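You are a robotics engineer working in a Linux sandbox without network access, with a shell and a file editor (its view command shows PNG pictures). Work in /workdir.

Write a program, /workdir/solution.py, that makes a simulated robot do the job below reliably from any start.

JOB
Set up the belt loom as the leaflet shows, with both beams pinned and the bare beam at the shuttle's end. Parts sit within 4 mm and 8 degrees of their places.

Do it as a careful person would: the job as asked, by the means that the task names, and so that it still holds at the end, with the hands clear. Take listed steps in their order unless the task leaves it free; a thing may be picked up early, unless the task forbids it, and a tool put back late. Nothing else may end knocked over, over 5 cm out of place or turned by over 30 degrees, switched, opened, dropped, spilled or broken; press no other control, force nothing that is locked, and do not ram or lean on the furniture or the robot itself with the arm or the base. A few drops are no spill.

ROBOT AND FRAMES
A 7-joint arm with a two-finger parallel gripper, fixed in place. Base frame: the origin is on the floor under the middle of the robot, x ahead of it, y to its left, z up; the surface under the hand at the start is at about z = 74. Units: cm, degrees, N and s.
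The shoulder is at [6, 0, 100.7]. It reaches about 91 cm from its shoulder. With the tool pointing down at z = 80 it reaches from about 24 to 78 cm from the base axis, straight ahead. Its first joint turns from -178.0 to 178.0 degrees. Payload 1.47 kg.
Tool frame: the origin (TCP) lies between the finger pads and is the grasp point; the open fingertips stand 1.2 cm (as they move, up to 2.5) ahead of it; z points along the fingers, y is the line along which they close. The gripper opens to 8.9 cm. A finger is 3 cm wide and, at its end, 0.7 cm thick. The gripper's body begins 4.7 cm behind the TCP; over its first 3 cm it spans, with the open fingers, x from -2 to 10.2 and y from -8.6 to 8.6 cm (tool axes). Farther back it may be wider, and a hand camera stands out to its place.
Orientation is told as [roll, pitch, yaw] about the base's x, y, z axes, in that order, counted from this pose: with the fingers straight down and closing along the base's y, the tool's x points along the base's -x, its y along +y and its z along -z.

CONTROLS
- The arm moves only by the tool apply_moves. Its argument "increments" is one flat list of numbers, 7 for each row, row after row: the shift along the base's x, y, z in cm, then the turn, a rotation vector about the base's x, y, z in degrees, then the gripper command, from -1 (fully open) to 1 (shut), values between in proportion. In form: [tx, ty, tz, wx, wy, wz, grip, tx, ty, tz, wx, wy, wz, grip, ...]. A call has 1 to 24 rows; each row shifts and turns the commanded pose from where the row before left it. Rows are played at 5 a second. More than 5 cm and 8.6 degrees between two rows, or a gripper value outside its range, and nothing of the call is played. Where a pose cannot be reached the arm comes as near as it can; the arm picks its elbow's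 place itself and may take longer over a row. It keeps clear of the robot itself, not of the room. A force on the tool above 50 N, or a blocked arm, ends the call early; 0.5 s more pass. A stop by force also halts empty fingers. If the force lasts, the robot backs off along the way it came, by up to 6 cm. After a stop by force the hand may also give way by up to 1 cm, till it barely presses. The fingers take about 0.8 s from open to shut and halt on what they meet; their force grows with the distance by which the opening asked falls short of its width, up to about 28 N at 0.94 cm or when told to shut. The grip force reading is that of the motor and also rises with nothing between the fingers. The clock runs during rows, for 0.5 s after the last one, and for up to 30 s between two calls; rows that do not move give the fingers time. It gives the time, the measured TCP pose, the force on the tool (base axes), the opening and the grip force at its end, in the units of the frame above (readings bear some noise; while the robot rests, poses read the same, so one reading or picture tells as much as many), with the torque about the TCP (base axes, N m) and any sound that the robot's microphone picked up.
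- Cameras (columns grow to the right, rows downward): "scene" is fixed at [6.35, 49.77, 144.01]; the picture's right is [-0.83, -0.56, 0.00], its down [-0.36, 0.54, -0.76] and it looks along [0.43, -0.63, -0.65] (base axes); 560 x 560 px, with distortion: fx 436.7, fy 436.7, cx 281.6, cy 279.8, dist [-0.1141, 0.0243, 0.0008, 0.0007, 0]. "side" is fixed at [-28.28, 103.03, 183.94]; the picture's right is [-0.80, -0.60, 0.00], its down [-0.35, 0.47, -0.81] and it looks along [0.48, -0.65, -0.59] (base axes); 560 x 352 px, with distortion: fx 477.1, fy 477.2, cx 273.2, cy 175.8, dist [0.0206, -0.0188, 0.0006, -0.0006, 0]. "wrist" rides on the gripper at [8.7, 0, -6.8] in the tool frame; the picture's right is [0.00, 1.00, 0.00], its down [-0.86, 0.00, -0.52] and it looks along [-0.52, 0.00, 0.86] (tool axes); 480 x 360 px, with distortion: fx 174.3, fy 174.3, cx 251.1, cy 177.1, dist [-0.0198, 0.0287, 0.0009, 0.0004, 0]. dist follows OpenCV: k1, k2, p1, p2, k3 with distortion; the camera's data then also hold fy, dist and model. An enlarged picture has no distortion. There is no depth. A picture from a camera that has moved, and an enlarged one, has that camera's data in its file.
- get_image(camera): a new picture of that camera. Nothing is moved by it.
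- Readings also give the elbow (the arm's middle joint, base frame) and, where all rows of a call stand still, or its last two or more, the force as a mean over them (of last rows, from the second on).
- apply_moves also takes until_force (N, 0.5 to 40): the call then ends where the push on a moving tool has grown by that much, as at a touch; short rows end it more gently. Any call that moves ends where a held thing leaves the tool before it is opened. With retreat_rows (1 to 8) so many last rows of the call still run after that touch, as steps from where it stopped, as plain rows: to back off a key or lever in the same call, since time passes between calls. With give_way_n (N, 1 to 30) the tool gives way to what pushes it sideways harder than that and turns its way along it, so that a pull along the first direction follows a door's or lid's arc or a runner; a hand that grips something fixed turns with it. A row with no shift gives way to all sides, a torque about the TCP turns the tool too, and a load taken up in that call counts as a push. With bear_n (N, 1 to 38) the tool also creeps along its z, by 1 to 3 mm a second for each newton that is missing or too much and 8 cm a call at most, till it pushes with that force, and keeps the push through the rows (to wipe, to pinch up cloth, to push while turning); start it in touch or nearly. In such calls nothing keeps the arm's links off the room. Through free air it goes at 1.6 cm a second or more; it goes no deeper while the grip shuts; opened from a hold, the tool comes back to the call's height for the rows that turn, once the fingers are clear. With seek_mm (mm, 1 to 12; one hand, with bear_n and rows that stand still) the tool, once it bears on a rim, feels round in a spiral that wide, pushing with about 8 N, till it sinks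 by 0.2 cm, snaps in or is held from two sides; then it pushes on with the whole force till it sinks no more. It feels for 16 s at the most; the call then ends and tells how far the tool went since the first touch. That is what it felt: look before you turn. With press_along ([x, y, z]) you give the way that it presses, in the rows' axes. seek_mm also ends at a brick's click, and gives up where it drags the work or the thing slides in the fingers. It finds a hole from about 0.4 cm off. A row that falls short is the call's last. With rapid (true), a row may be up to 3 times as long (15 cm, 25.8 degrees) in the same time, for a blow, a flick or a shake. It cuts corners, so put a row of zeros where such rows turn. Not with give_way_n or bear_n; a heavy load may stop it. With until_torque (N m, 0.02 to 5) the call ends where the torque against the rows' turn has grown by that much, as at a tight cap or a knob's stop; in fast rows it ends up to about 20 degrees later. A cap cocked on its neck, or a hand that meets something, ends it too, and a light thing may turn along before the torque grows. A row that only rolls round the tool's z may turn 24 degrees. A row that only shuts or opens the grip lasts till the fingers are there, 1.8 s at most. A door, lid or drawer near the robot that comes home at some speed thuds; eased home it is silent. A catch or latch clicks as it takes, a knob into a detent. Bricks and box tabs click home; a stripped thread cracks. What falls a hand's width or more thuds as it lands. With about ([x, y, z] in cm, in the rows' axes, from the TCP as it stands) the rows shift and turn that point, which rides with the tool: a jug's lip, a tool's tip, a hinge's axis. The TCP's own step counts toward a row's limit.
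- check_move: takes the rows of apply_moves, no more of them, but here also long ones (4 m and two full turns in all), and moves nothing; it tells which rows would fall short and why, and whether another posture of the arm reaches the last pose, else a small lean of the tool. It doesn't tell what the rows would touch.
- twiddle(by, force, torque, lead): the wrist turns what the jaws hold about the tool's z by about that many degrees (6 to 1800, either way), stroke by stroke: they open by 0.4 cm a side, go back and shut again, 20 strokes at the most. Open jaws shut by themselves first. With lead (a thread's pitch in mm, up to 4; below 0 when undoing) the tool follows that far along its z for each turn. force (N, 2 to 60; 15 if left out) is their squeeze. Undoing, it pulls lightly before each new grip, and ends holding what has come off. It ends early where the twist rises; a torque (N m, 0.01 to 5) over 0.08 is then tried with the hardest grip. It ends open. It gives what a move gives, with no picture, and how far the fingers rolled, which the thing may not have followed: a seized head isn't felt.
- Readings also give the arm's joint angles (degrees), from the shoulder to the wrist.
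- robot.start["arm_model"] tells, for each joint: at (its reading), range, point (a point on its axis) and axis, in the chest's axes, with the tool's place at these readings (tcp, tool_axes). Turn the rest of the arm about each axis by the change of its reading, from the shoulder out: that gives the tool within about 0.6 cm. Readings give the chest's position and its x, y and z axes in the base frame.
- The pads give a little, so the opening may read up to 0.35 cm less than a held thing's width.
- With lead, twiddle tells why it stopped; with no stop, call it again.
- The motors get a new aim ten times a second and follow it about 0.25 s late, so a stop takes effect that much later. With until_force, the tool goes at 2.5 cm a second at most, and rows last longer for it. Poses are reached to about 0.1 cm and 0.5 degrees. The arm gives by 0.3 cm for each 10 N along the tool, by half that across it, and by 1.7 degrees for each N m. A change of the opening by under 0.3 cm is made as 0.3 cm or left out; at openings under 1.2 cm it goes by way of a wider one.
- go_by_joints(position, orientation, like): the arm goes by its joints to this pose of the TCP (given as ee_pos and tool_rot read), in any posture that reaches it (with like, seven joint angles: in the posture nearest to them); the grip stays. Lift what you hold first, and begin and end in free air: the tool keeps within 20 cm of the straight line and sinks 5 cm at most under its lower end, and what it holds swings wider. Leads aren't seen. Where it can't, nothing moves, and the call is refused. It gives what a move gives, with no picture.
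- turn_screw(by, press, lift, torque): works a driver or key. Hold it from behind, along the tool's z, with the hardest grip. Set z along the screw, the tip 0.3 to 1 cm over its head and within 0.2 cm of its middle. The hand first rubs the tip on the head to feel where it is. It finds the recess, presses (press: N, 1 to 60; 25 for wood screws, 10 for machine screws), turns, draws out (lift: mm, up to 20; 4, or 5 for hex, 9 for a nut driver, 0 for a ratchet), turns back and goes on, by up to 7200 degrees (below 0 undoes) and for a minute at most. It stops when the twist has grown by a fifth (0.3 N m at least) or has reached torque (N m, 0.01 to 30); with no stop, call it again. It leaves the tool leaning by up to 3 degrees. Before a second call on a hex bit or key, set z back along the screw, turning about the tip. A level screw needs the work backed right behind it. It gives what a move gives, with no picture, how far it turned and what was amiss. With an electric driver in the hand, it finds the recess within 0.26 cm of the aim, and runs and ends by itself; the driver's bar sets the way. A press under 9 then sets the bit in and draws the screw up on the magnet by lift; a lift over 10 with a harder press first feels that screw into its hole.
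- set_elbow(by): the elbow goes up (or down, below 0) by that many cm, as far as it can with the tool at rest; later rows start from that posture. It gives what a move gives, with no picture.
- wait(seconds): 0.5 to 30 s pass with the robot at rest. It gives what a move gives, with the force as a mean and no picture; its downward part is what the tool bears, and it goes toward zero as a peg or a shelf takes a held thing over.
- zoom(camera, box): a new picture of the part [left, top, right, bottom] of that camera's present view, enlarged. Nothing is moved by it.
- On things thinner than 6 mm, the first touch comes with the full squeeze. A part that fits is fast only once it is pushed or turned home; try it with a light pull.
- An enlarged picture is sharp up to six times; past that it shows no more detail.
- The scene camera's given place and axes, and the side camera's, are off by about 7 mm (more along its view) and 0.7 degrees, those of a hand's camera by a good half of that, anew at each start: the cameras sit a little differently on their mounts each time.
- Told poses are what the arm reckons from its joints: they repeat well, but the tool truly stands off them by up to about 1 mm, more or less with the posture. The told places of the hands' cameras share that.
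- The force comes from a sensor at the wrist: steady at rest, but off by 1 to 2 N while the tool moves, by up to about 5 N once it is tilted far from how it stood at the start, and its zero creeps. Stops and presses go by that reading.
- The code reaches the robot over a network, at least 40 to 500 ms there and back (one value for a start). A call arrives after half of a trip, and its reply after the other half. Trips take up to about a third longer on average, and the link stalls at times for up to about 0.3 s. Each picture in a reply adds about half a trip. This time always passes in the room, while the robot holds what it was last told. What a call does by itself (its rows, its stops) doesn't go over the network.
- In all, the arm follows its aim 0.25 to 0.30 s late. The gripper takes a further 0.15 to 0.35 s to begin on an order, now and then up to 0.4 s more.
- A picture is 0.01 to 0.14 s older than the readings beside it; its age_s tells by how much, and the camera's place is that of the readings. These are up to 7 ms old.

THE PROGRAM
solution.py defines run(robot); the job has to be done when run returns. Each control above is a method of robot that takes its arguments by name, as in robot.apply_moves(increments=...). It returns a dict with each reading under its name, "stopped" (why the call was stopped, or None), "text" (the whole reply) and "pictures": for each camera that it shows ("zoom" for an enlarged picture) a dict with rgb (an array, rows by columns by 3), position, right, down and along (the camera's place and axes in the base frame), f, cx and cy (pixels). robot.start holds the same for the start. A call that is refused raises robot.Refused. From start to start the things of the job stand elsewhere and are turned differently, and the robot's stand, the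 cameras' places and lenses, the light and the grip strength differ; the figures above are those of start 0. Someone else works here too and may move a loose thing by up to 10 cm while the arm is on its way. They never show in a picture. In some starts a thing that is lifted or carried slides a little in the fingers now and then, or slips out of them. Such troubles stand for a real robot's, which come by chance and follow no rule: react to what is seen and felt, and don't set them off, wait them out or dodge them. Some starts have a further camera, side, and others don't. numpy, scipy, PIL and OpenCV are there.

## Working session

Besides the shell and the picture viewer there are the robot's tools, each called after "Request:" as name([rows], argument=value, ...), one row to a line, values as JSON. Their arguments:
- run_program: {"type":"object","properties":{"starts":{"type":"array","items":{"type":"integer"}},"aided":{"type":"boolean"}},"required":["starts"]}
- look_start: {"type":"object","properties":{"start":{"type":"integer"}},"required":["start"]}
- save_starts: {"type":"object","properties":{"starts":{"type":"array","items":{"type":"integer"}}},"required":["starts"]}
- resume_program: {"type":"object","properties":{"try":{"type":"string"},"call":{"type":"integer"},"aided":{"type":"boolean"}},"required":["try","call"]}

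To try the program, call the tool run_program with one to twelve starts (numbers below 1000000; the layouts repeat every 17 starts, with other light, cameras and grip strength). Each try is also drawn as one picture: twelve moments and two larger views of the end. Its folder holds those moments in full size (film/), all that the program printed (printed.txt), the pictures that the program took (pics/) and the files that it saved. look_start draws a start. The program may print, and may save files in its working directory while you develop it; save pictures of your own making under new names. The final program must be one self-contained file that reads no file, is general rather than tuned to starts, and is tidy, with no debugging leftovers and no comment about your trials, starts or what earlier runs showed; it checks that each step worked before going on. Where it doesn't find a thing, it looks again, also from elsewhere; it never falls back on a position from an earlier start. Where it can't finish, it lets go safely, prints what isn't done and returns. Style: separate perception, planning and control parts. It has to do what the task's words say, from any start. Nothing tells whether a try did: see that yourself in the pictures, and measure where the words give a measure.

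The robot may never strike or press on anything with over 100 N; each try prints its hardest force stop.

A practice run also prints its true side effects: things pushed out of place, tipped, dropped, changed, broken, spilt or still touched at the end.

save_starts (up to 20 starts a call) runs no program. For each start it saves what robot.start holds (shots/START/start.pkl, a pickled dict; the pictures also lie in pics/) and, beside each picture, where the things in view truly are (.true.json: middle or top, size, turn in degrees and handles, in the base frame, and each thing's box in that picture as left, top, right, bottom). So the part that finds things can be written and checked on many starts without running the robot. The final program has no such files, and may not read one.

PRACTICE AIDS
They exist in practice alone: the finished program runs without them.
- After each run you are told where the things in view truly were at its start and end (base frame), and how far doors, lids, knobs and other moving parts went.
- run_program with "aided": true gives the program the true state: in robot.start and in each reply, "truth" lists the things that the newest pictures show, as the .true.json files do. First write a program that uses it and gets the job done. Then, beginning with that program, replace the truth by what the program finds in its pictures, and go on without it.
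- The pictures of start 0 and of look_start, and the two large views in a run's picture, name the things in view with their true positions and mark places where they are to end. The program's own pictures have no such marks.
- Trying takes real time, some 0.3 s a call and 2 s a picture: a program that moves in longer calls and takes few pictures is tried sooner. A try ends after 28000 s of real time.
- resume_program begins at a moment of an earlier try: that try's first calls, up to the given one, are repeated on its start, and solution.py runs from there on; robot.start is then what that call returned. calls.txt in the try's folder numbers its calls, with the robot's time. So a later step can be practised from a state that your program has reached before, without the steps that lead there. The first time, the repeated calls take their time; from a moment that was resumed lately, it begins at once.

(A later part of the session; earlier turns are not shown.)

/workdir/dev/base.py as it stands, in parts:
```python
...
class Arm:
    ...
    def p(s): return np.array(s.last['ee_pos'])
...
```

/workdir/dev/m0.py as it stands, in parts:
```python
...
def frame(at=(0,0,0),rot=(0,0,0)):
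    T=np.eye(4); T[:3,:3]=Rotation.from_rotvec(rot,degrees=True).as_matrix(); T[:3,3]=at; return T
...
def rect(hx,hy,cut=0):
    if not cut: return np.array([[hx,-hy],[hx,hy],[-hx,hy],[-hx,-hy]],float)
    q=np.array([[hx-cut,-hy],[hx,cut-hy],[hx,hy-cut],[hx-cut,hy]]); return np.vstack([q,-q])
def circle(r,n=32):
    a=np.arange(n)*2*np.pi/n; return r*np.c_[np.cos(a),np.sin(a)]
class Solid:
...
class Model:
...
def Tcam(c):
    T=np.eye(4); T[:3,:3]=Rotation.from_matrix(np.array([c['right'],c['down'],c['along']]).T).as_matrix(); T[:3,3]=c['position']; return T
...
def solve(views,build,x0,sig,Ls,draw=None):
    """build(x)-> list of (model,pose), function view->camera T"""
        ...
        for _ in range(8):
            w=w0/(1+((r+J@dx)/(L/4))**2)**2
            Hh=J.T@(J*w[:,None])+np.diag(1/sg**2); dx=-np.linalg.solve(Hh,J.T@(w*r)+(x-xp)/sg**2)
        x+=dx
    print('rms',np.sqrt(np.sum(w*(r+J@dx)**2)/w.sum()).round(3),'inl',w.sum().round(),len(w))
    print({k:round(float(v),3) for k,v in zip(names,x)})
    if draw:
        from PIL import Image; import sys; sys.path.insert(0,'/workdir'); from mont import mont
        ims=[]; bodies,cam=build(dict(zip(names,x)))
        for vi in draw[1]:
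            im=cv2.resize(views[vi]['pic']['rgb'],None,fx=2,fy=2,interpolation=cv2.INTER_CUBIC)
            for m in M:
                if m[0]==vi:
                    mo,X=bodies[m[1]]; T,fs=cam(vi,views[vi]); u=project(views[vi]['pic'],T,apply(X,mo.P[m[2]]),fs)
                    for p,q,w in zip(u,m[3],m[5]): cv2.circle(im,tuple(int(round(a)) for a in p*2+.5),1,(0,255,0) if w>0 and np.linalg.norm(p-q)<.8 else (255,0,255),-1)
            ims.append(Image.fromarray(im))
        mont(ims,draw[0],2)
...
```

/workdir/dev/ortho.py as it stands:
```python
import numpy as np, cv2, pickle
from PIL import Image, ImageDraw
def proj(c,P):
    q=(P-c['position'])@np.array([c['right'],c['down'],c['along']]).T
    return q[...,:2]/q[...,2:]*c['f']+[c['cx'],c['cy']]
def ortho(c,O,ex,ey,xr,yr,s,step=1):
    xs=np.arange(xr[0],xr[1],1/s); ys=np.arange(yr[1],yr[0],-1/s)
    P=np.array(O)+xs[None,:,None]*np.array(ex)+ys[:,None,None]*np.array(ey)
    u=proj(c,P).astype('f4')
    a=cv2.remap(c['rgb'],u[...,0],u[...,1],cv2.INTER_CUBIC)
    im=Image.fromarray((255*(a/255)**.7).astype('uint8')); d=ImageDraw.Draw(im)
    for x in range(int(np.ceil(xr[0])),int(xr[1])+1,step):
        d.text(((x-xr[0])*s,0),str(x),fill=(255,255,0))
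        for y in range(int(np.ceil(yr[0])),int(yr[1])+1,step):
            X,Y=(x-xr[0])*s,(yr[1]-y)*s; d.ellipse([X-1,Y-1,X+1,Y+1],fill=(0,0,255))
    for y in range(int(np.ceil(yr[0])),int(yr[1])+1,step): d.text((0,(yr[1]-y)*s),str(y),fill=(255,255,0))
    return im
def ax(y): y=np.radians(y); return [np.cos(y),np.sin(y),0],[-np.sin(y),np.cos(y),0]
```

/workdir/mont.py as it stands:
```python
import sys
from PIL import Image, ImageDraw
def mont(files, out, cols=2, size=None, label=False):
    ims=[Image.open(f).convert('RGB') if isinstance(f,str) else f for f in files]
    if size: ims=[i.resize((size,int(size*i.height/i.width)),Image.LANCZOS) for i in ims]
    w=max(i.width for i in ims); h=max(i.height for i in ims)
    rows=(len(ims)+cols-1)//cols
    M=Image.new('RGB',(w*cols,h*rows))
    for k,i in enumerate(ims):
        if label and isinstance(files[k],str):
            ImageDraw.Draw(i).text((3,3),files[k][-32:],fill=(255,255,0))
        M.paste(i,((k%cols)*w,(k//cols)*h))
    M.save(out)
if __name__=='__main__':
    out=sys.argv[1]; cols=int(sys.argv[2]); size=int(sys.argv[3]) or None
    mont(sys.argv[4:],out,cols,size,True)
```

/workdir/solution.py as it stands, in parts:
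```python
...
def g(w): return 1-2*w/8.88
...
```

Request:
run_program(starts=[0], aided=true)

```text
start 0: the program ran to its end; ended at 422 s after 326 calls; force stops 0; side effects: none; picture: runs/005_start0/film.png
truly, at the start (base frame, cm): loom base middle [48.2, -12.5, 75.3], turned 174.0 degrees; short post middle [43.8, 20.3, 77.8], turned 157.0 degrees; short post middle [69.0, 25.5, 77.8], turned -108.0 degrees; short post middle [69.9, -2.7, 77.8], turned 130.0 degrees; short post middle [62.6, 26.9, 77.8], turned 83.0 degrees; tall post middle [61.3, 10.0, 80.8], turned -90.0 degrees; tall post middle [61.3, 4.0, 80.8], turned -90.0 degrees; red warp beam middle [55.1, -31.5, 75.2], turned -93.0 degrees; bare beam middle [67.0, -37.6, 75.2], turned -90.0 degrees; heddle rod middle [42.6, -47.4, 77.9], turned -75.0 degrees; brass pin middle [40.8, -52.0, 78.9], turned -75.0 degrees; brass pin middle [46.6, -50.4, 78.9], turned -75.0 degrees; weaving shuttle middle [40.2, 10.5, 75.2], turned -103.0 degrees; pin rack middle [43.0, -48.8, 75.8], turned -75.0 degrees
truly, at the end (base frame, cm): loom base middle [48.2, -12.5, 75.3], turned 174.0 degrees; short post middle [34.3, -15.8, 78.8], turned 174.0 degrees; short post middle [61.2, -18.7, 78.8], turned -6.0 degrees; short post middle [62.2, -9.2, 78.8], turned 174.0 degrees; short post middle [35.3, -6.2, 78.8], turned 174.0 degrees; tall post middle [50.2, -17.5, 80.8], turned 174.0 degrees; tall post middle [51.2, -8.0, 80.8], turned 174.0 degrees; red warp beam middle [61.7, -13.8, 81.0], turned -6.0 degrees; bare beam middle [34.8, -11.1, 81.0], turned 174.0 degrees; heddle rod middle [50.7, -12.6, 84.8], turned -6.0 degrees; brass pin middle [35.7, -3.4, 79.7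], turned -5.0 degrees; brass pin middle [62.5, -6.1, 79.7], turned -6.0 degrees; weaving shuttle middle [42.8, -11.8, 77.2], turned 174.0 degrees; post rack middle [58.3, 10.0, 75.3], turned -90.0 degrees; leaflet middle [83.7, 0.5, 87.3], turned -92.0 degrees; pin rack middle [43.0, -48.8, 75.8], turned -75.0 degrees
row 4: the force on the tool changed by as much as was asked; the commanded pose now lies on the row's line, as far along as the tool got
[]
push t 385.4 [62.56, -6.14, 84.71] [-0.2, -0.2, -95.9] F [-0.4, 0.3, 2.1] T [-0.07, 0.05, -0.01] w 1.6 27.6 [-6.7, 26.4, 0.7, 102.0, -0.6, 51.8, -89.8] None
push t 386.2 [62.55, -6.14, 84.7] [-0.1, -0.2, -95.8] F [-0.4, 1.0, 5.0] T [-0.09, 0.07, 0.0] w 1.6 28.4 [-6.8, 26.3, 0.7, 102.2, -0.7, 51.6, -89.8] None
relax t 387.0 [62.56, -6.14, 84.71] [-0.2, -0.2, -95.9] F [-0.2, 0.3, 2.5] T [-0.08, 0.04, -0.01] w 1.6 27.7 [-6.8, 26.4, 0.7, 102.0, -0.6, 51.8, -89.8] None
open t 388.2 [62.5, -6.16, 84.57] [-0.2, -0.2, -95.9] F [-0.1, -0.1, -0.2] T [0.01, -0.01, 0.0] w 2.85 0.1 [-6.8, 26.4, 0.7, 102.2, -0.6, 51.6, -89.8] None
== rod
down t 396.8 [42.56, -47.51, 80.1] [-0.2, 0.0, -164.7] F [-0.2, 0.7, 4.1] T [-0.02, 0.08, 0.01] w 2.85 0.0 [-51.5, 35.9, -1.1, 95.0, 0.9, 49.3, -68.3] None
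back t 397.6 [42.56, -47.5, 80.1] [-0.2, 0.0, -164.7] F [-0.1, 0.9, 2.8] T [-0.02, 0.07, 0.01] w 2.85 0.0 [-51.5, 36.0, -1.1, 94.9, 0.9, 49.4, -68.3] None
shut t 399.0 [42.58, -47.51, 80.14] [-0.1, 0.0, -164.8] F [-0.1, -0.7, 2.6] T [-0.08, 0.02, -0.02] w 1.44 27.7 [-51.5, 35.9, -1.1, 95.0, 0.9, 49.2, -68.2] None
lift t 400.5 [42.56, -47.28, 83.8] [-0.2, 0.0, -164.7] F [-0.1, 0.1, -0.3] T [-0.01, 0.0, -0.01] w 1.44 27.8 [-51.4, 32.3, -1.2, 94.2, 0.8, 53.7, -68.1] None
over t 413.7 [50.69, -12.71, 89.83] [0.2, 0.0, -95.5] F [0.5, 0.1, 0.3] T [-0.03, 0.08, 0.0] w 1.44 27.3 [-11.6, 3.7, -4.3, 124.6, 0.4, 51.6, -100.6] None
touch t 416.8 [50.72, -12.73, 86.98] [-0.1, -0.2, -95.8] F [0.3, 0.4, 0.3] T [-0.1, 0.05, -0.01] w 1.44 27.9 [-11.6, 6.5, -4.3, 126.3, 0.4, 47.3, -100.3] stopped in row 12: the force on the tool changed by as much as was asked; the commanded pose now lies on the row's line, as far along as the tool got
[]
push t 417.6 [50.73, -12.73, 86.98] [0.0, -0.2, -95.8] F [0.0, -0.1, 2.3] T [-0.19, 0.04, -0.03] w 1.44 27.7 [-11.6, 6.5, -4.3, 126.3, 0.4, 47.2, -100.3] None
push t 418.4 [50.73, -12.73, 86.98] [0.1, -0.2, -95.9] F [-0.7, -0.6, 5.6] T [-0.01, 0.06, -0.01] w 1.44 27.8 [-11.6, 6.4, -4.3, 126.4, 0.4, 47.1, -100.3] None
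relax t 419.1 [50.7, -12.69, 86.99] [0.0, -0.1, -95.9] F [0.6, -0.5, 2.6] T [-0.04, 0.04, -0.03] w 1.44 27.3 [-11.6, 6.4, -4.3, 126.4, 0.5, 47.2, -100.3] None
open t 420.4 [50.69, -12.75, 86.91] [-0.2, -0.1, -95.9] F [0.2, 0.2, 0.0] T [-0.03, 0.03, -0.01] w 2.64 0.1 [-11.7, 6.5, -4.3, 126.3, 0.5, 47.3, -100.4] None
```

```bash
cd /workdir; sed -E 's/\[([-0-9.]+, ){6}[-0-9.]+\]//; s/ T \[[^]]*\]//; s/, / /g' runs/005_start0/printed.txt | grep -v -E '^(relax|open)' | cut -c1-150
```

```text
refused it found no way there; nothing moved
== shuttle
down t 62.3 [40.25 10.49 77.25] [0.1 0.3 167.6] F [-0.6 0.1 -0.1] w 4.4 0.0  None
shut t 63.7 [40.21 10.48 77.23] [0.1 0.3 167.6] F [-0.3 0.3 -0.1] w 2.8 28.1  None
lift t 65.3 [40.23 10.48 81.25] [0.1 0.3 167.6] F [0.2 -0.3 -0.5] w 2.8 28.0  None
over t 76.4 [42.82 -11.92 82.09] [0.2 0.0 84.5] F [0.2 0.3 -0.1] w 2.8 27.8  None
touch t 79.5 [42.85 -11.89 79.24] [0.1 0.1 84.0] F [0.0 0.4 0.6] w 2.8 27.8  stopped in row 12: the force on the tool changed by as much as was asked;
[]
push t 80.3 [42.84 -11.9 79.25] [-0.2 -0.1 84.0] F [-0.8 1.0 2.6] w 2.8 27.8  None
push t 81.1 [42.85 -11.9 79.24] [-0.1 0.0 84.0] F [-2.1 2.1 6.1] w 2.8 28.7  None
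== post
down t 93.9 [43.76 20.25 79.96] [0.0 0.3 156.8] F [0.1 0.0 0.4] w 3.68 0.1  None
shut t 95.1 [43.74 20.2 79.98] [-0.2 0.2 156.9] F [0.3 0.4 0.4] w 2.21 28.0  None
lift t 96.7 [43.9 20.3 83.99] [-0.2 0.2 156.9] F [0.1 -0.2 -0.2] w 2.21 27.8  None
over t 106.6 [34.41 -15.89 83.81] [0.2 0.1 174.3] F [-0.3 0.2 -0.5] w 2.21 27.9  None
touch t 108.6 [34.3 -15.93 82.34] [0.2 0.0 174.1] F [-0.3 0.7 0.2] w 2.21 27.6  stopped in row 7: the force on the tool changed by as much as was aske
[]
push t 109.4 [34.33 -15.92 82.35] [0.4 -0.2 174.0] F [-3.0 -0.4 3.7] w 2.21 27.9  None
push t 110.2 [34.32 -15.93 82.34] [0.3 -0.1 174.1] F [-4.1 1.3 8.6] w 2.21 28.5  None
== post2
down t 121.6 [62.56 26.87 79.97] [0.0 0.1 173.0] F [-0.1 0.5 0.1] w 4.13 0.0  None
shut t 123.0 [62.57 26.87 79.98] [-0.3 -0.2 173.0] F [0.3 0.1 -0.3] w 2.53 27.3  None
lift t 124.6 [62.64 26.91 83.93] [-0.3 -0.2 173.0] F [0.1 -0.2 -0.6] w 2.53 27.7  None
over t 132.2 [35.38 -6.31 83.8] [0.0 -0.2 -96.0] F [0.1 0.4 -0.5] w 2.48 27.8  None
touch t 135.3 [35.27 -6.33 80.97] [0.3 0.1 -96.1] F [0.4 -0.6 -0.1] w 2.48 27.1  stopped in row 12: the force on the tool changed by as much as was as
[]
push t 136.1 [35.28 -6.33 80.97] [0.2 0.1 -96.1] F [-0.8 -0.1 2.8] w 2.48 27.8  None
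push t 136.9 [35.29 -6.32 80.97] [0.3 0.0 -96.1] F [-0.7 0.1 6.9] w 2.48 27.9  None
== post3
down t 150.7 [69.06 25.49 79.92] [0.2 -0.1 71.9] F [0.0 0.0 0.4] w 3.68 0.0  None
shut t 152.1 [68.99 25.57 79.93] [0.2 -0.1 71.9] F [-0.1 0.0 0.1] w 2.21 27.6  None
lift t 153.7 [69.07 25.42 83.94] [0.2 -0.1 71.9] F [0.4 0.2 -0.5] w 2.21 26.9  None
over t 163.1 [61.15 -18.69 83.77] [-0.1 0.0 174.0] F [-0.3 0.2 -0.3] w 2.21 27.7  None
touch t 165.3 [61.18 -18.68 82.37] [-0.1 0.0 174.5] F [0.2 -0.1 0.4] w 2.21 28.2  stopped in row 8: the force on the tool changed by as much as was as
[]
push t 166.1 [61.18 -18.68 82.37] [-0.1 0.0 174.5] F [-0.5 0.3 2.4] w 2.21 28.0  None
push t 166.9 [61.18 -18.69 82.37] [-0.1 0.0 174.5] F [-2.0 0.9 5.8] w 2.21 27.6  None
== post4
down t 180.2 [69.82 -2.66 79.93] [0.0 0.0 39.6] F [0.0 -0.2 0.4] w 4.13 0.1  None
shut t 181.6 [69.82 -2.67 79.94] [0.0 0.0 39.6] F [0.0 -0.4 0.3] w 2.48 28.1  None
lift t 183.2 [69.97 -2.7 84.01] [0.0 0.0 39.7] F [0.1 -0.2 -0.5] w 2.48 28.1  None
over t 191.6 [62.19 -9.06 83.78] [-0.2 0.3 84.5] F [0.2 0.0 -0.4] w 2.48 27.9  None
touch t 193.9 [62.19 -9.15 82.28] [-0.2 0.3 84.5] F [-0.4 -0.1 0.4] w 2.48 28.7  stopped in row 8: the force on the tool changed by as much as was ask
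[]
push t 194.7 [62.16 -9.15 82.28] [-0.2 0.2 84.4] F [0.2 -1.2 2.0] w 2.48 27.6  None
push t 195.5 [62.19 -9.18 82.26] [-0.1 0.1 84.4] F [-1.6 -1.1 5.1] w 2.48 28.2  None
== tall
down t 208.0 [61.32 10.01 84.96] [-0.2 -0.1 -90.2] F [0.0 0.4 0.1] w 3.68 0.0  None
shut t 209.2 [61.32 10.01 84.99] [-0.1 -0.1 -90.2] F [0.0 0.4 0.3] w 2.21 27.6  None
lift t 210.9 [61.34 10.02 89.0] [-0.1 -0.1 -90.2] F [0.0 -0.2 -0.5] w 2.21 28.0  None
over t 217.4 [50.27 -17.53 87.78] [-0.5 0.1 174.4] F [0.2 0.1 -0.1] w 2.21 28.3  None
touch t 219.5 [50.24 -17.52 86.36] [-0.1 0.3 174.4] F [-0.5 0.0 0.2] w 2.21 27.9  stopped in row 8: the force on the tool changed by as much as was as
[]
push t 220.3 [50.25 -17.53 86.36] [-0.1 0.2 174.4] F [-1.0 0.3 2.4] w 2.21 27.9  None
push t 221.1 [50.24 -17.53 86.35] [-0.1 0.2 174.4] F [-1.4 0.4 4.6] w 2.21 27.8  None
== tall2
down t 232.5 [61.29 3.97 85.02] [0.3 0.1 -89.6] F [-0.1 -0.3 -0.2] w 3.81 0.1  None
shut t 233.9 [61.29 3.98 85.01] [0.2 0.1 -89.6] F [-0.2 -0.2 -0.3] w 2.21 27.7  None
lift t 235.3 [61.29 4.02 89.0] [0.3 0.1 -89.6] F [0.0 -0.2 -0.9] w 2.21 28.4  None
over t 242.5 [51.19 -8.01 87.74] [-0.2 0.0 174.2] F [0.3 -0.2 -0.5] w 2.21 27.8  None
touch t 245.5 [51.24 -8.03 85.03] [-0.2 0.0 174.2] F [0.0 -0.3 0.5] w 2.21 27.7  stopped in row 12: the force on the tool changed by as much as was as
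[]
push t 246.3 [51.25 -8.03 85.03] [-0.2 -0.1 174.2] F [-0.6 0.0 2.6] w 2.21 27.7  None
push t 247.1 [51.26 -8.03 85.03] [-0.2 -0.1 174.1] F [-2.2 0.4 6.5] w 2.21 27.7  None
== red
down t 259.5 [55.1 -31.54 76.78] [-0.1 -0.1 177.1] F [-0.2 0.2 0.1] w 3.81 0.2  None
shut t 260.7 [55.09 -31.53 76.78] [0.3 0.2 177.1] F [0.0 0.5 0.7] w 2.24 27.7  None
lift t 262.3 [55.03 -31.46 80.78] [-0.1 0.0 177.1] F [-0.2 0.0 -1.0] w 2.24 27.6  None
over t 275.4 [61.73 -13.89 85.42] [-0.1 -0.2 -95.9] F [-0.2 0.3 -0.5] w 2.24 27.8  None
touch t 278.5 [61.73 -13.87 82.59] [0.3 0.1 -95.9] F [0.2 -0.1 -0.2] w 2.24 27.9  stopped in row 12: the force on the tool changed by as much as was a
[]
push t 279.3 [61.74 -13.87 82.59] [0.4 0.1 -95.9] F [-0.5 0.1 2.3] w 2.24 27.6  None
push t 280.1 [61.78 -13.87 82.6] [0.5 0.1 -95.9] F [-1.5 0.3 5.6] w 2.24 28.2  None
== bare
down t 296.3 [67.05 -37.56 76.9] [-0.1 -0.2 0.0] F [0.2 0.2 -0.3] w 3.39 0.0  None
shut t 297.7 [67.07 -37.54 76.89] [-0.1 -0.2 0.0] F [0.2 0.2 -0.2] w 2.08 27.9  None
lift t 299.9 [66.89 -37.65 80.7] [-0.1 -0.2 0.0] F [-0.1 -0.1 -0.5] w 2.08 27.2  None
over t 313.1 [34.86 -11.11 85.48] [0.1 0.0 -95.6] F [0.2 0.2 -0.4] w 2.08 27.8  None
touch t 316.1 [34.86 -11.11 82.71] [0.0 -0.1 -96.1] F [-0.1 0.3 0.5] w 2.08 27.5  stopped in row 12: the force on the tool changed by as much as was a
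[]
push t 316.9 [34.88 -11.13 82.71] [0.1 -0.2 -96.1] F [-0.7 0.3 2.8] w 2.08 28.3  None
push t 317.7 [34.94 -11.15 82.69] [0.1 -0.1 -96.1] F [-1.9 1.2 8.3] w 2.08 27.7  None
== pin
down t 330.2 [40.77 -52.11 83.58] [-0.1 0.0 -165.0] F [0.1 0.1 0.1] w 3.23 0.0  None
shut t 331.6 [40.76 -52.11 83.56] [-0.1 0.0 -165.0] F [0.2 0.1 0.1] w 1.6 27.9  None
lift t 333.0 [40.82 -51.99 87.49] [-0.2 0.0 -165.0] F [0.1 0.5 -0.9] w 1.6 28.3  None
over t 347.3 [35.58 -3.37 91.98] [0.0 0.0 -95.5] F [0.0 0.5 -1.0] w 1.6 27.9  None
touch t 353.9 [35.67 -3.35 84.7] [0.0 0.0 -95.5] F [-0.1 0.4 0.6] w 1.6 27.9  stopped in row 2: the force on the tool changed by as much as was asked;
[]
push t 354.7 [35.62 -3.39 84.71] [0.1 0.0 -95.5] F [0.1 1.3 2.5] w 1.6 28.5  None
push t 355.4 [35.66 -3.36 84.69] [0.0 -0.1 -95.6] F [-2.3 1.4 7.8] w 1.6 28.3  None
== pin2
down t 366.7 [46.5 -50.46 83.43] [-0.1 0.0 -165.0] F [0.0 0.3 -0.4] w 3.23 0.1  None
shut t 368.1 [46.5 -50.46 83.44] [-0.1 0.0 -165.0] F [0.0 0.1 -0.2] w 1.6 28.4  None
lift t 369.9 [46.54 -50.45 87.5] [-0.1 0.0 -165.1] F [-0.1 0.1 -1.1] w 1.6 27.9  None
over t 377.8 [62.46 -6.14 92.01] [0.2 0.2 -95.9] F [-0.3 0.4 -0.3] w 1.6 27.9  None
touch t 384.6 [62.55 -6.15 84.71] [-0.2 -0.1 -95.9] F [0.0 0.0 0.5] w 1.6 27.7  stopped in row 4: the force on the tool changed by as much as was aske
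[]
push t 385.4 [62.56 -6.14 84.71] [-0.2 -0.2 -95.9] F [-0.4 0.3 2.1] w 1.6 27.6  None
push t 386.2 [62.55 -6.14 84.7] [-0.1 -0.2 -95.8] F [-0.4 1.0 5.0] w 1.6 28.4  None
== rod
down t 396.8 [42.56 -47.51 80.1] [-0.2 0.0 -164.7] F [-0.2 0.7 4.1] w 2.85 0.0  None
back t 397.6 [42.56 -47.5 80.1] [-0.2 0.0 -164.7] F [-0.1 0.9 2.8] w 2.85 0.0  None
shut t 399.0 [42.58 -47.51 80.14] [-0.1 0.0 -164.8] F [-0.1 -0.7 2.6] w 1.44 27.7  None
lift t 400.5 [42.56 -47.28 83.8] [-0.2 0.0 -164.7] F [-0.1 0.1 -0.3] w 1.44 27.8  None
over t 413.7 [50.69 -12.71 89.83] [0.2 0.0 -95.5] F [0.5 0.1 0.3] w 1.44 27.3  None
touch t 416.8 [50.72 -12.73 86.98] [-0.1 -0.2 -95.8] F [0.3 0.4 0.3] w 1.44 27.9  stopped in row 12: the force on the tool changed by as much as was a
[]
push t 417.6 [50.73 -12.73 86.98] [0.0 -0.2 -95.8] F [0.0 -0.1 2.3] w 1.44 27.7  None
push t 418.4 [50.73 -12.73 86.98] [0.1 -0.2 -95.9] F [-0.7 -0.6 5.6] w 1.44 27.8  None
```

```bash
cd /workdir
python3 - <<'EOF'
import pickle
from PIL import Image
from mont import mont
d=pickle.load(open('runs/005_start0/d2.pkl','rb'))
print([s['tag'] for s in d])
D={s['tag']:s for s in d}
mont([Image.fromarray(D[t]['pic']['rgb']) for t in 'over_shuttle over_post over_post2 over_tall over_red over_pin over_rod hand_post hand_red hand_pin done_red done_pin'.split()],'/tmp/a.png',4,440)
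import sys; sys.path.insert(0,'dev')
from ortho import *
ims=[]
for t,xr,yr in (('side_shuttle',(-6,6),(-4.5,0)),('side_red',(0,10),(-4,1)),('side_bare',(0,10),(-4,1)),('side_rod',(0,9),(-4,0)),('side_post',(-3,3),(-7,-2)),('side_pin',(-3,3),(-10,-2))):
    s=D[t]; ims.append(ortho(s['pic'],s['p'],s['R'][:,0],-s['R'][:,2],xr,yr,45))
mont(ims,'/tmp/b.png',3)
EOF
```

```text
['cal', 'cal', 'cal', 'cal', 'cal', 'cal', 'cal', 'cal', 'cal', 'hand_shuttle', 'side_shuttle', 'side_shuttle', 'over_shuttle', 'done_shuttle', 'hand_post', 'side_post', 'side_post', 'over_post', 'done_post', 'hand_post2', 'over_post2', 'done_post2', 'hand_post3', 'over_post3', 'done_post3', 'hand_post4', 'over_post4', 'done_post4', 'hand_tall', 'over_tall', 'done_tall', 'hand_tall2', 'over_tall2', 'done_tall2', 'hand_red', 'side_red', 'side_red', 'over_red', 'done_red', 'hand_bare', 'side_bare', 'side_bare', 'over_bare', 'done_bare', 'hand_pin', 'side_pin', 'side_pin', 'over_pin', 'done_pin', 'hand_pin2', 'over_pin2', 'done_pin2', 'hand_rod', 'side_rod', 'side_rod', 'over_rod', 'done_rod']
```

View /tmp/a.png

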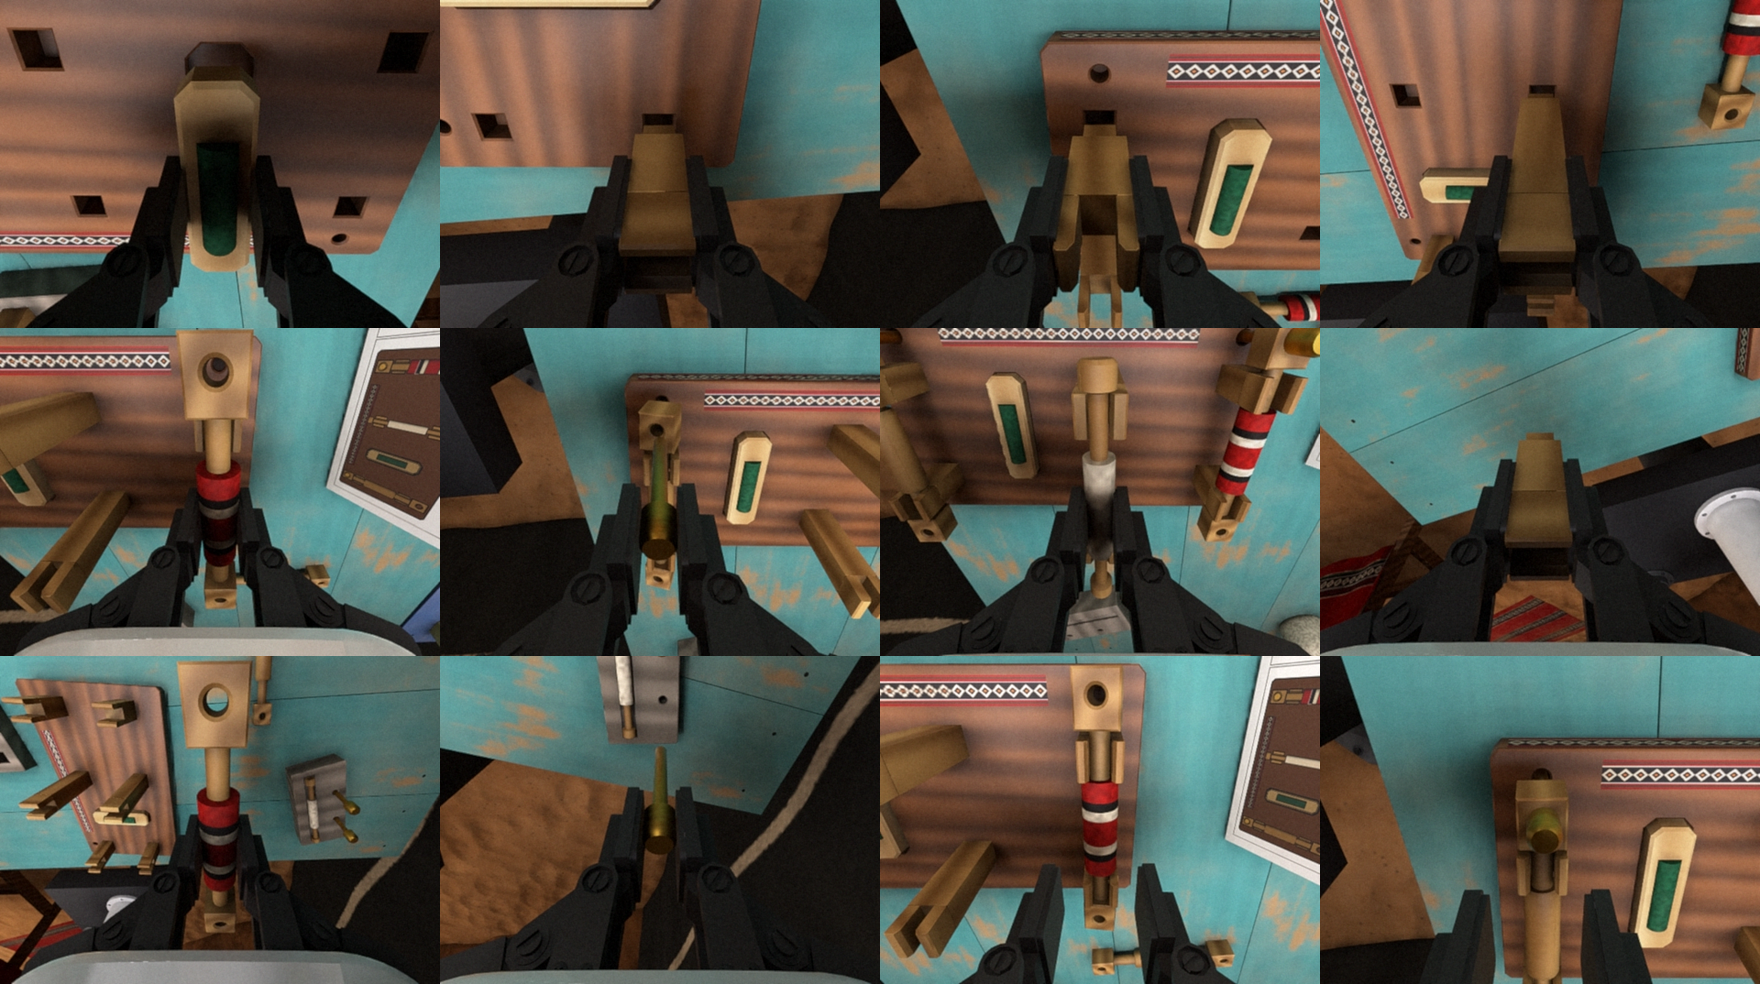

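View /tmp/b.png

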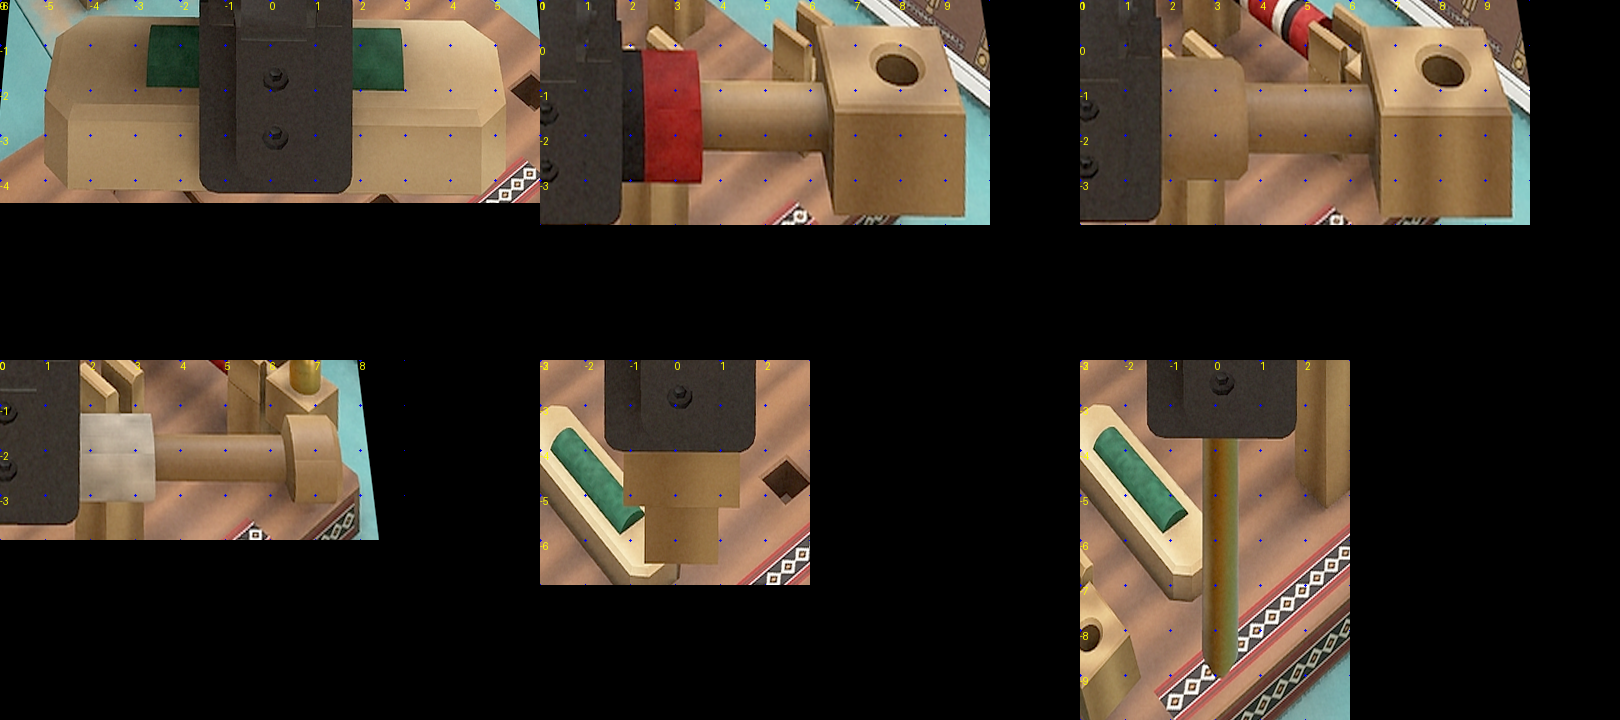

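```bash
cd /workdir/dev && cat > fit_cal.py <<'EOF'
from m0 import *; import pickle,io,contextlib
d0=pickle.load(open('/workdir/runs/003_start0/d0.pkl','rb')); d2=pickle.load(open('/workdir/runs/005_start0/d2.pkl','rb'))
V=d0+[s for s in d2 if s['tag']=='cal']; G=[i//5 for i in range(25)]+list(range(5,14))
S=[Solid([(-2.6,rect(16.5,9.5,.5)),(-.1,rect(16.5,9.5,.5)),(0,rect(16.4,9.4,.44))])]
S+=[Solid([(-.12,rect(.835,.835)),(0,rect(.952,.952))],(x,y,0),hole=True) for x in(-13.5,-2.5,13.5) for y in(-4.8,4.8)]
S+=[Solid([(-.12,circle(.49)),(0,circle(.612))],(x,-7.8,0),hole=True) for x in(-13.5,13.5)]
M=Model(S)
def build(p):
    C=frame([p['c%d'%i] for i in range(3)],[p['c%d'%i] for i in range(3,6)])
    def cam(i,v):
        T=Tcam(v['pic']); E=frame([p['v%d_%d'%(G[i],k)] for k in range(3)],[p['w%d_%d'%(G[i],k)] for k in range(3)]); O=frame(v['p'])
        return O@E@np.linalg.inv(O)@T@C,p['fs']
    return [(M,frame((p['x'],p['y'],p['z']),(p['rx'],p['ry'],0))@frame(rot=(0,0,p['yaw'])))],cam
x=dict(x=48.25,y=-12.5,z=76.6,rx=0,ry=0,yaw=174.1,fs=1,**dict(zip(['c%d'%i for i in range(6)],(.106,.323,.294,.124,-.184,-.167))),**{a+'%d_%d'%(i,k):0 for a in 'vw' for i in range(14) for k in range(3)})
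for sv,sw,sf in((1e-5,1e-5,1e-6),(.001,.003,1e-6),(.001,.003,.1)):
    b=io.StringIO()
    with contextlib.redirect_stdout(b): y=solve(V,build,x,{'fs':sf,**{k:sv if k[0]=='v' else sw for k in x if k[0] in'vw'}},[10,6,4,3,2])
    print(b.getvalue().split('\n')[0],{k:round(float(v),3) for k,v in y.items() if k[0] not in'vw'})
    if sv>1e-4 and sf<.01: print(np.array([[y[a+'%d_%d'%(i,k)] for a in 'vw' for k in range(3)] for i in range(14)]).round(3))
for s in V[::4]:
    T=np.eye(4); T[:3,:3]=s['R']; T[:3,3]=s['p']; E=np.linalg.inv(T)@Tcam(s['pic']); print(E[:3,3].round(3),Rotation.from_matrix(E[:3,:3]).as_euler('zyx',degrees=True).round(2))
EOF
python3 fit_cal.py
```

```text
rms 0.283 inl 10355.0 22820 {'x': 48.242, 'y': -12.51, 'z': 76.591, 'rx': 0.076, 'ry': -0.111, 'yaw': 173.738, 'fs': 1.0, 'c0': 0.19, 'c1': 0.356, 'c2': 0.306, 'c3': 0.175, 'c4': -0.401, 'c5': 0.138}
rms 0.28 inl 10494.0 22822 {'x': 48.243, 'y': -12.51, 'z': 76.591, 'rx': 0.07, 'ry': -0.108, 'yaw': 173.74, 'fs': 1.0, 'c0': 0.181, 'c1': 0.354, 'c2': 0.305, 'c3': 0.173, 'c4': -0.386, 'c5': 0.142}
[[-0.     0.     0.     0.002  0.     0.   ]
 [ 0.001 -0.001 -0.    -0.003 -0.005 -0.001]
 [-0.    -0.001 -0.    -0.002  0.     0.002]
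 [-0.     0.    -0.     0.001  0.001  0.   ]
 [-0.001  0.     0.     0.002  0.003 -0.   ]
 [-0.     0.     0.     0.001  0.    -0.   ]
 [ 0.    -0.     0.    -0.001 -0.001 -0.   ]
 [ 0.     0.    -0.     0.    -0.    -0.   ]
 [-0.    -0.     0.    -0.001 -0.    -0.   ]
 [-0.    -0.    -0.    -0.001  0.    -0.   ]
 [ 0.     0.     0.     0.001 -0.     0.   ]
 [ 0.    -0.     0.    -0.    -0.001 -0.   ]
 [-0.     0.    -0.     0.002  0.002  0.   ]
 [-0.    -0.    -0.    -0.002  0.001 -0.   ]]
rms 0.278 inl 10640.0 22827 {'x': 48.243, 'y': -12.509, 'z': 76.578, 'rx': 0.076, 'ry': -0.109, 'yaw': 173.745, 'fs': 1.002, 'c0': 0.172, 'c1': 0.346, 'c2': 0.252, 'c3': 0.161, 'c4': -0.37, 'c5': 0.141}
[ 8.719  0.106 -6.715] [ 9.017e+01 -3.117e+01  7.000e-02]
[ 8.719  0.106 -6.715] [ 9.016e+01 -3.117e+01  7.000e-02]
[ 8.724  0.083 -6.715] [ 90.1  -31.19   0.14]
[ 8.734  0.07  -6.73 ] [ 90.24 -31.15   0.18]
[ 8.712  0.087 -6.739] [ 90.26 -31.11   0.1 ]
[ 8.719  0.117 -6.72 ] [ 9.025e+01 -3.108e+01  9.000e-02]
[ 8.718  0.139 -6.72 ] [ 90.34 -31.08   0.14]
[ 8.721  0.124 -6.696] [ 9.013e+01 -3.121e+01  6.000e-02]
[ 8.76   0.07  -6.719] [ 9.013e+01 -3.116e+01  1.000e-02]
```

```bash
cd /workdir/dev && python3 - <<'EOF'
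s=open('m0.py').read()
s=s.replace("ims=[]; bodies,cam=build(dict(zip(names,x)))","ims=[]")
open('m0.py','w').write(s)
EOF
cat > fit_parts.py <<'EOF'
from m0 import *; import pickle,sys,io,contextlib
d=pickle.load(open('/workdir/runs/004_start0/d1.pkl','rb'))+pickle.load(open('/workdir/runs/005_start0/d2.pkl','rb'))
C=frame((.19,.356,.306),(.175,-.401,.138))
def cham(hx,hy,z0,z1,ch,cut=0,at=(0,0,0),cz=None):
    return Solid([(z0,rect(hx,hy,cut)),(z1-(cz or ch),rect(hx,hy,cut)),(z1,rect(hx-ch,hy-ch,cut and cut-.586*ch))],at)
def post(p,ex=0):
    S=[Solid([(0,rect(p['t'],p['t'])),(p['z1'],rect(p['t'],p['t']))]),Solid([(p['z1'],rect(p['hx'],p['hy'])),(p['z2']+ex,rect(p['hx'],p['hy']))])]
    w=(p['hx']-p['s'])/2
    for s in(-1,1): S.append(Solid([(p['z2']+ex,rect(w,p['hy'])),(p['z3']+ex-p['cz'],rect(w,p['hy'])),(p['z3']+ex,rect(w-p['cx'],p['hy']))],(s*(p['hx']-w),0,0)))
    return Model(S,.1)
def X(p): return frame((p['x'],p['y'],p['z']),(0,0,p['yaw']))
def rod(r,a,b,at=(0,0,0),c=0): return Solid([(a,circle(r)),(b,circle(r))] if not c else [(a,circle(r-c)),(a+c,circle(r)),(b-c,circle(r)),(b,circle(r-c))],at,True)
def go(tags,b,x,draw,fix=(),hand=None,Ls=[4,3,3,2,2]):
    V=[s for s in d if s['tag'] in tags]
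    if hand is not None: x=dict(x,**{'H%d'%i:0 for i in range(6)})
    def cam(p):
        def f(i,v):
            T=Tcam(v['pic'])@C
            if v['tag'][:4] in('hand','over'):
                v0=[w for w in V if w['tag'][:4]=='hand'][0]
                Tt=np.eye(4); Tt[:3,:3]=v0['R']; Tt[:3,3]=v0['p']
                return X(p)@frame([p['H%d'%i] for i in range(3)],[p['H%d'%i] for i in range(3,6)])@hand@np.linalg.inv(Tt)@Tcam(v0['pic'])@C,1
            return T,1
        return f
    with contextlib.redirect_stdout(io.StringIO()):
        x=solve(V,lambda p:(b(p),cam(p)),x,{k:1e-5 for k in x if k not in('x','y','z','yaw') and k[0]!='H'},[12,8,6,4])
        x=solve(V,lambda p:(b(p),cam(p)),x,{k:1e-5 for k in fix},Ls,draw)
    print(tags,{k:round(float(v),3) for k,v in x.items() if k[0]!='v'}); return x
def H(z,yaw): return frame((0,0,z),(0,0,yaw))@frame(rot=(0,180,0))
P=go(('short','shortlow','hand_post2','over_post2'),lambda p:[(post(p),X(p))],dict(x=43.8,y=20.3,z=74,yaw=157,t=.8,z1=1.6,z2=5.4,z3=7.6,hx=1.25,hy=1.1,s=.65,cz=.3,cx=.15),('/tmp/a.png',[0,7]),hand=H(6,90))
def beam(p):
    S=[rod(p['r'],-p['L']+p['hi'],-p['dl']),rod(p['r'],p['dl'],p['L']-p['hi']),rod(p['R'],-p['dl'],p['dl'],c=p.get('dc',0))]
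    for s in(-1,1):
        S.append(cham(p['h'],(p['hi']+p['ho'])/2,-p['hz'],p['hz'],p['ch'],0,(0,s*(p['L']+(p['ho']-p['hi'])/2),0)))
        S.append(Solid([(p['hz']-p['pd'],circle(p['pi'])),(p['hz'],circle(p['po']))],(0,s*p['L'],0),hole=True))
    return [(Model(S,.1),X(p))]
b=dict(x=55.1,y=-31.5,z=75.2,yaw=-92.6,r=.6,R=1.13,dl=3.4,L=7.8,h=1.2,hi=1.45,ho=1.2,hz=1.2,ch=.1,pd=.12,pi=.49,po=.61)
go(('red','hand_red','over_red'),beam,b,('/tmp/b.png',[0,4]),hand=H(1.6,90))
go(('hand_bare','over_bare'),beam,dict(b,R=1.05,dc=.15),None,hand=H(1.7,90),fix=[k for k in b if k not in('R','dl')])
go(('shuttle','hand_shuttle'),lambda p:[(Model([cham(p['hx'],p['hy'],0,p['h'],p['ch'],p['cut'],cz=p['cz']),rod(p['r'],-p['l'],p['l'],(0,0,p['zc']))],.1),X(p))],dict(x=40.2,y=10.5,z=74,yaw=-103,hx=1.4,hy=5,h=1.8,ch=.2,cz=.2,cut=.6,r=.75,l=2.7,zc=1.55),('/tmp/c.png',[0,4]),hand=H(3.25,90))
def pins(p):
    S=[cham(p['hx'],p['hy'],0,p['h'],p['ch'],p['cut']),Solid([(p['h']-.1,rect(p['gx']-.1,p['gy']-.1)),(p['h'],rect(p['gx'],p['gy']))],(p['g0'],0,0),hole=True)]
    S+=[Solid([(p['h']-.1,circle(p['pr']-.1)),(p['h'],circle(p['pr']))],(2.5,y,0),hole=True) for y in(-3,3)]
    return [(Model(S),X(p)),(pin(p),X(p)@frame((2.5,-3,.6))),(pin(p),X(p)@frame((2.5,3,.6))),(hed(p),X(p)@frame((p['rx'],p['ry'],p['rz'])))]
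def pin(p): return Model([Solid([(0,circle(p['r0'])),(p['z0'],circle(p['r'])),(p['z1'],circle(p['r']))]),Solid([(p['z1'],circle(p['R'])),(p['z2']-p['cz'],circle(p['R'])),(p['z2'],circle(p['R']-p['cr']))])],.1)
def hed(p): return Model([rod(p['a'],-p['k0'],-p['sl']),rod(p['a'],p['sl'],p['k0']),rod(p['sr'],-p['sl'],p['sl']),rod(p['kr'],p['k0'],p['k1'],c=p['kc']),rod(p['kr'],-p['k1'],-p['k0'],c=p['kc'])],.1)
pp=dict(r0=.2,z0=.4,r=.4,z1=6.8,z2=8.6,R=.8,cz=.25,cr=.2); hh=dict(a=.42,k0=6.2,k1=7.3,sl=3.25,sr=.72,kr=.72,kc=.12)
go(('pins',),pins,dict(x=43,y=-48.8,z=74,yaw=-74.7,hx=4.25,hy=8.5,h=3.6,ch=.1,cut=.2,gx=.88,gy=7.5,g0=-1.5,rx=-1.5,ry=0,rz=3.95,pr=.55,**pp,**hh),('/tmp/d.png',[0,3]),fix=('h',),Ls=[2,2,2])
go(('hand_pin','over_pin'),lambda p:[(pin(p),X(p))],dict(x=0,y=0,z=0,yaw=0,**pp),('/tmp/e.png',[0,1]),fix=('R','z2','z1'),hand=H(8.95,90))
go(('hand_rod','over_rod'),lambda p:[(hed(p),X(p))],dict(x=0,y=0,z=0,yaw=0,**hh),('/tmp/g.png',[0,1]),fix=('k1',),hand=H(2.15,90))
def tall(p):
    S=[cham(p['hx'],p['hy'],0,2.6,p['ch'],p['cut'])]+[Solid([(2.48,rect(p['si'],p['si'])),(2.6,rect(p['so'],p['so']))],(x,y,0),hole=True) for x in(-6,0,6) for y in(-3,3)]
    return [(Model(S),X(p))]+[(post(P,p['ex']),X(p)@frame((x,3,1))) for x in (0,6)]
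go(('tall',),tall,dict(x=58.3,y=10,z=74,yaw=-90,hx=8.5,hy=5.5,ch=.1,cut=.2,si=.84,so=.95,ex=4),None)
EOF
python3 fit_parts.py; cd ..; python3 mont.py /tmp/f.png 2 1000 /tmp/{a,b,c,d,e,g}.png
```

```text
('short', 'shortlow', 'hand_post2', 'over_post2') {'x': 43.863, 'y': 20.259, 'z': 74.119, 'yaw': 156.353, 't': 0.802, 'z1': 1.535, 'z2': 5.33, 'z3': 7.529, 'hx': 1.241, 'hy': 1.105, 's': 0.662, 'cz': 0.309, 'cx': 0.134, 'H0': 0.052, 'H1': -0.061, 'H2': -0.027, 'H3': 0.496, 'H4': -0.195, 'H5': 0.105}
('red', 'hand_red', 'over_red') {'x': 55.071, 'y': -31.485, 'z': 75.235, 'yaw': -92.61, 'r': 0.594, 'R': 1.125, 'dl': 3.381, 'L': 7.768, 'h': 1.198, 'hi': 1.598, 'ho': 1.193, 'hz': 1.195, 'ch': 0.097, 'pd': 0.153, 'pi': 0.455, 'po': 0.604, 'H0': 0.036, 'H1': -0.039, 'H2': -0.084, 'H3': -0.009, 'H4': -0.168, 'H5': 0.013}
('hand_bare', 'over_bare') {'x': 55.1, 'y': -31.5, 'z': 75.2, 'yaw': -92.6, 'r': 0.6, 'R': 1.039, 'dl': 3.399, 'L': 7.8, 'h': 1.2, 'hi': 1.45, 'ho': 1.2, 'hz': 1.2, 'ch': 0.1, 'pd': 0.12, 'pi': 0.49, 'po': 0.61, 'dc': 0.165, 'H0': -0.029, 'H1': 0.147, 'H2': -0.09, 'H3': 0.244, 'H4': -0.328, 'H5': 0.071}
('shuttle', 'hand_shuttle') {'x': 40.217, 'y': 10.48, 'z': 74.233, 'yaw': -102.813, 'hx': 1.403, 'hy': 4.985, 'h': 1.633, 'ch': 0.204, 'cz': 0.195, 'cut': 0.608, 'r': 0.783, 'l': 2.783, 'zc': 1.381, 'H0': -0.024, 'H1': -0.002, 'H2': -0.222, 'H3': -0.15, 'H4': 0.324, 'H5': -0.006}
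('pins',) {'x': 43.002, 'y': -48.855, 'z': 74.047, 'yaw': -74.704, 'hx': 4.245, 'hy': 8.476, 'h': 3.6, 'ch': 0.09, 'cut': 0.213, 'gx': 0.877, 'gy': 7.504, 'g0': -1.486, 'rx': -1.515, 'ry': -0.008, 'rz': 3.958, 'pr': 0.553, 'r0': 0.2, 'z0': 0.4, 'r': 0.392, 'z1': 6.808, 'z2': 8.586, 'R': 0.797, 'cz': 0.392, 'cr': 0.207, 'a': 0.36, 'k0': 6.203, 'k1': 7.283, 'sl': 3.204, 'sr': 0.721, 'kr': 0.719, 'kc': 0.15}
('hand_pin', 'over_pin') {'x': -0.0, 'y': 0.0, 'z': 0.0, 'yaw': -0.0, 'r0': 0.2, 'z0': 0.068, 'r': 0.414, 'z1': 6.8, 'z2': 8.6, 'R': 0.8, 'cz': 0.248, 'cr': 0.167, 'H0': -0.017, 'H1': -0.472, 'H2': 0.482, 'H3': 0.653, 'H4': 0.19, 'H5': 0.035}
('hand_rod', 'over_rod') {'x': -0.0, 'y': -0.0, 'z': -0.0, 'yaw': -0.0, 'a': 0.394, 'k0': 6.119, 'k1': 7.3, 'sl': 3.216, 'sr': 0.75, 'kr': 0.742, 'kc': 0.137, 'H0': 0.016, 'H1': 0.03, 'H2': 0.051, 'H3': 0.29, 'H4': -0.032, 'H5': 0.045}
('tall',) {'x': 58.298, 'y': 10.007, 'z': 73.88, 'yaw': -89.641, 'hx': 8.488, 'hy': 5.489, 'ch': -0.002, 'cut': 0.188, 'si': 0.944, 'so': 0.905, 'ex': 4.284}
```

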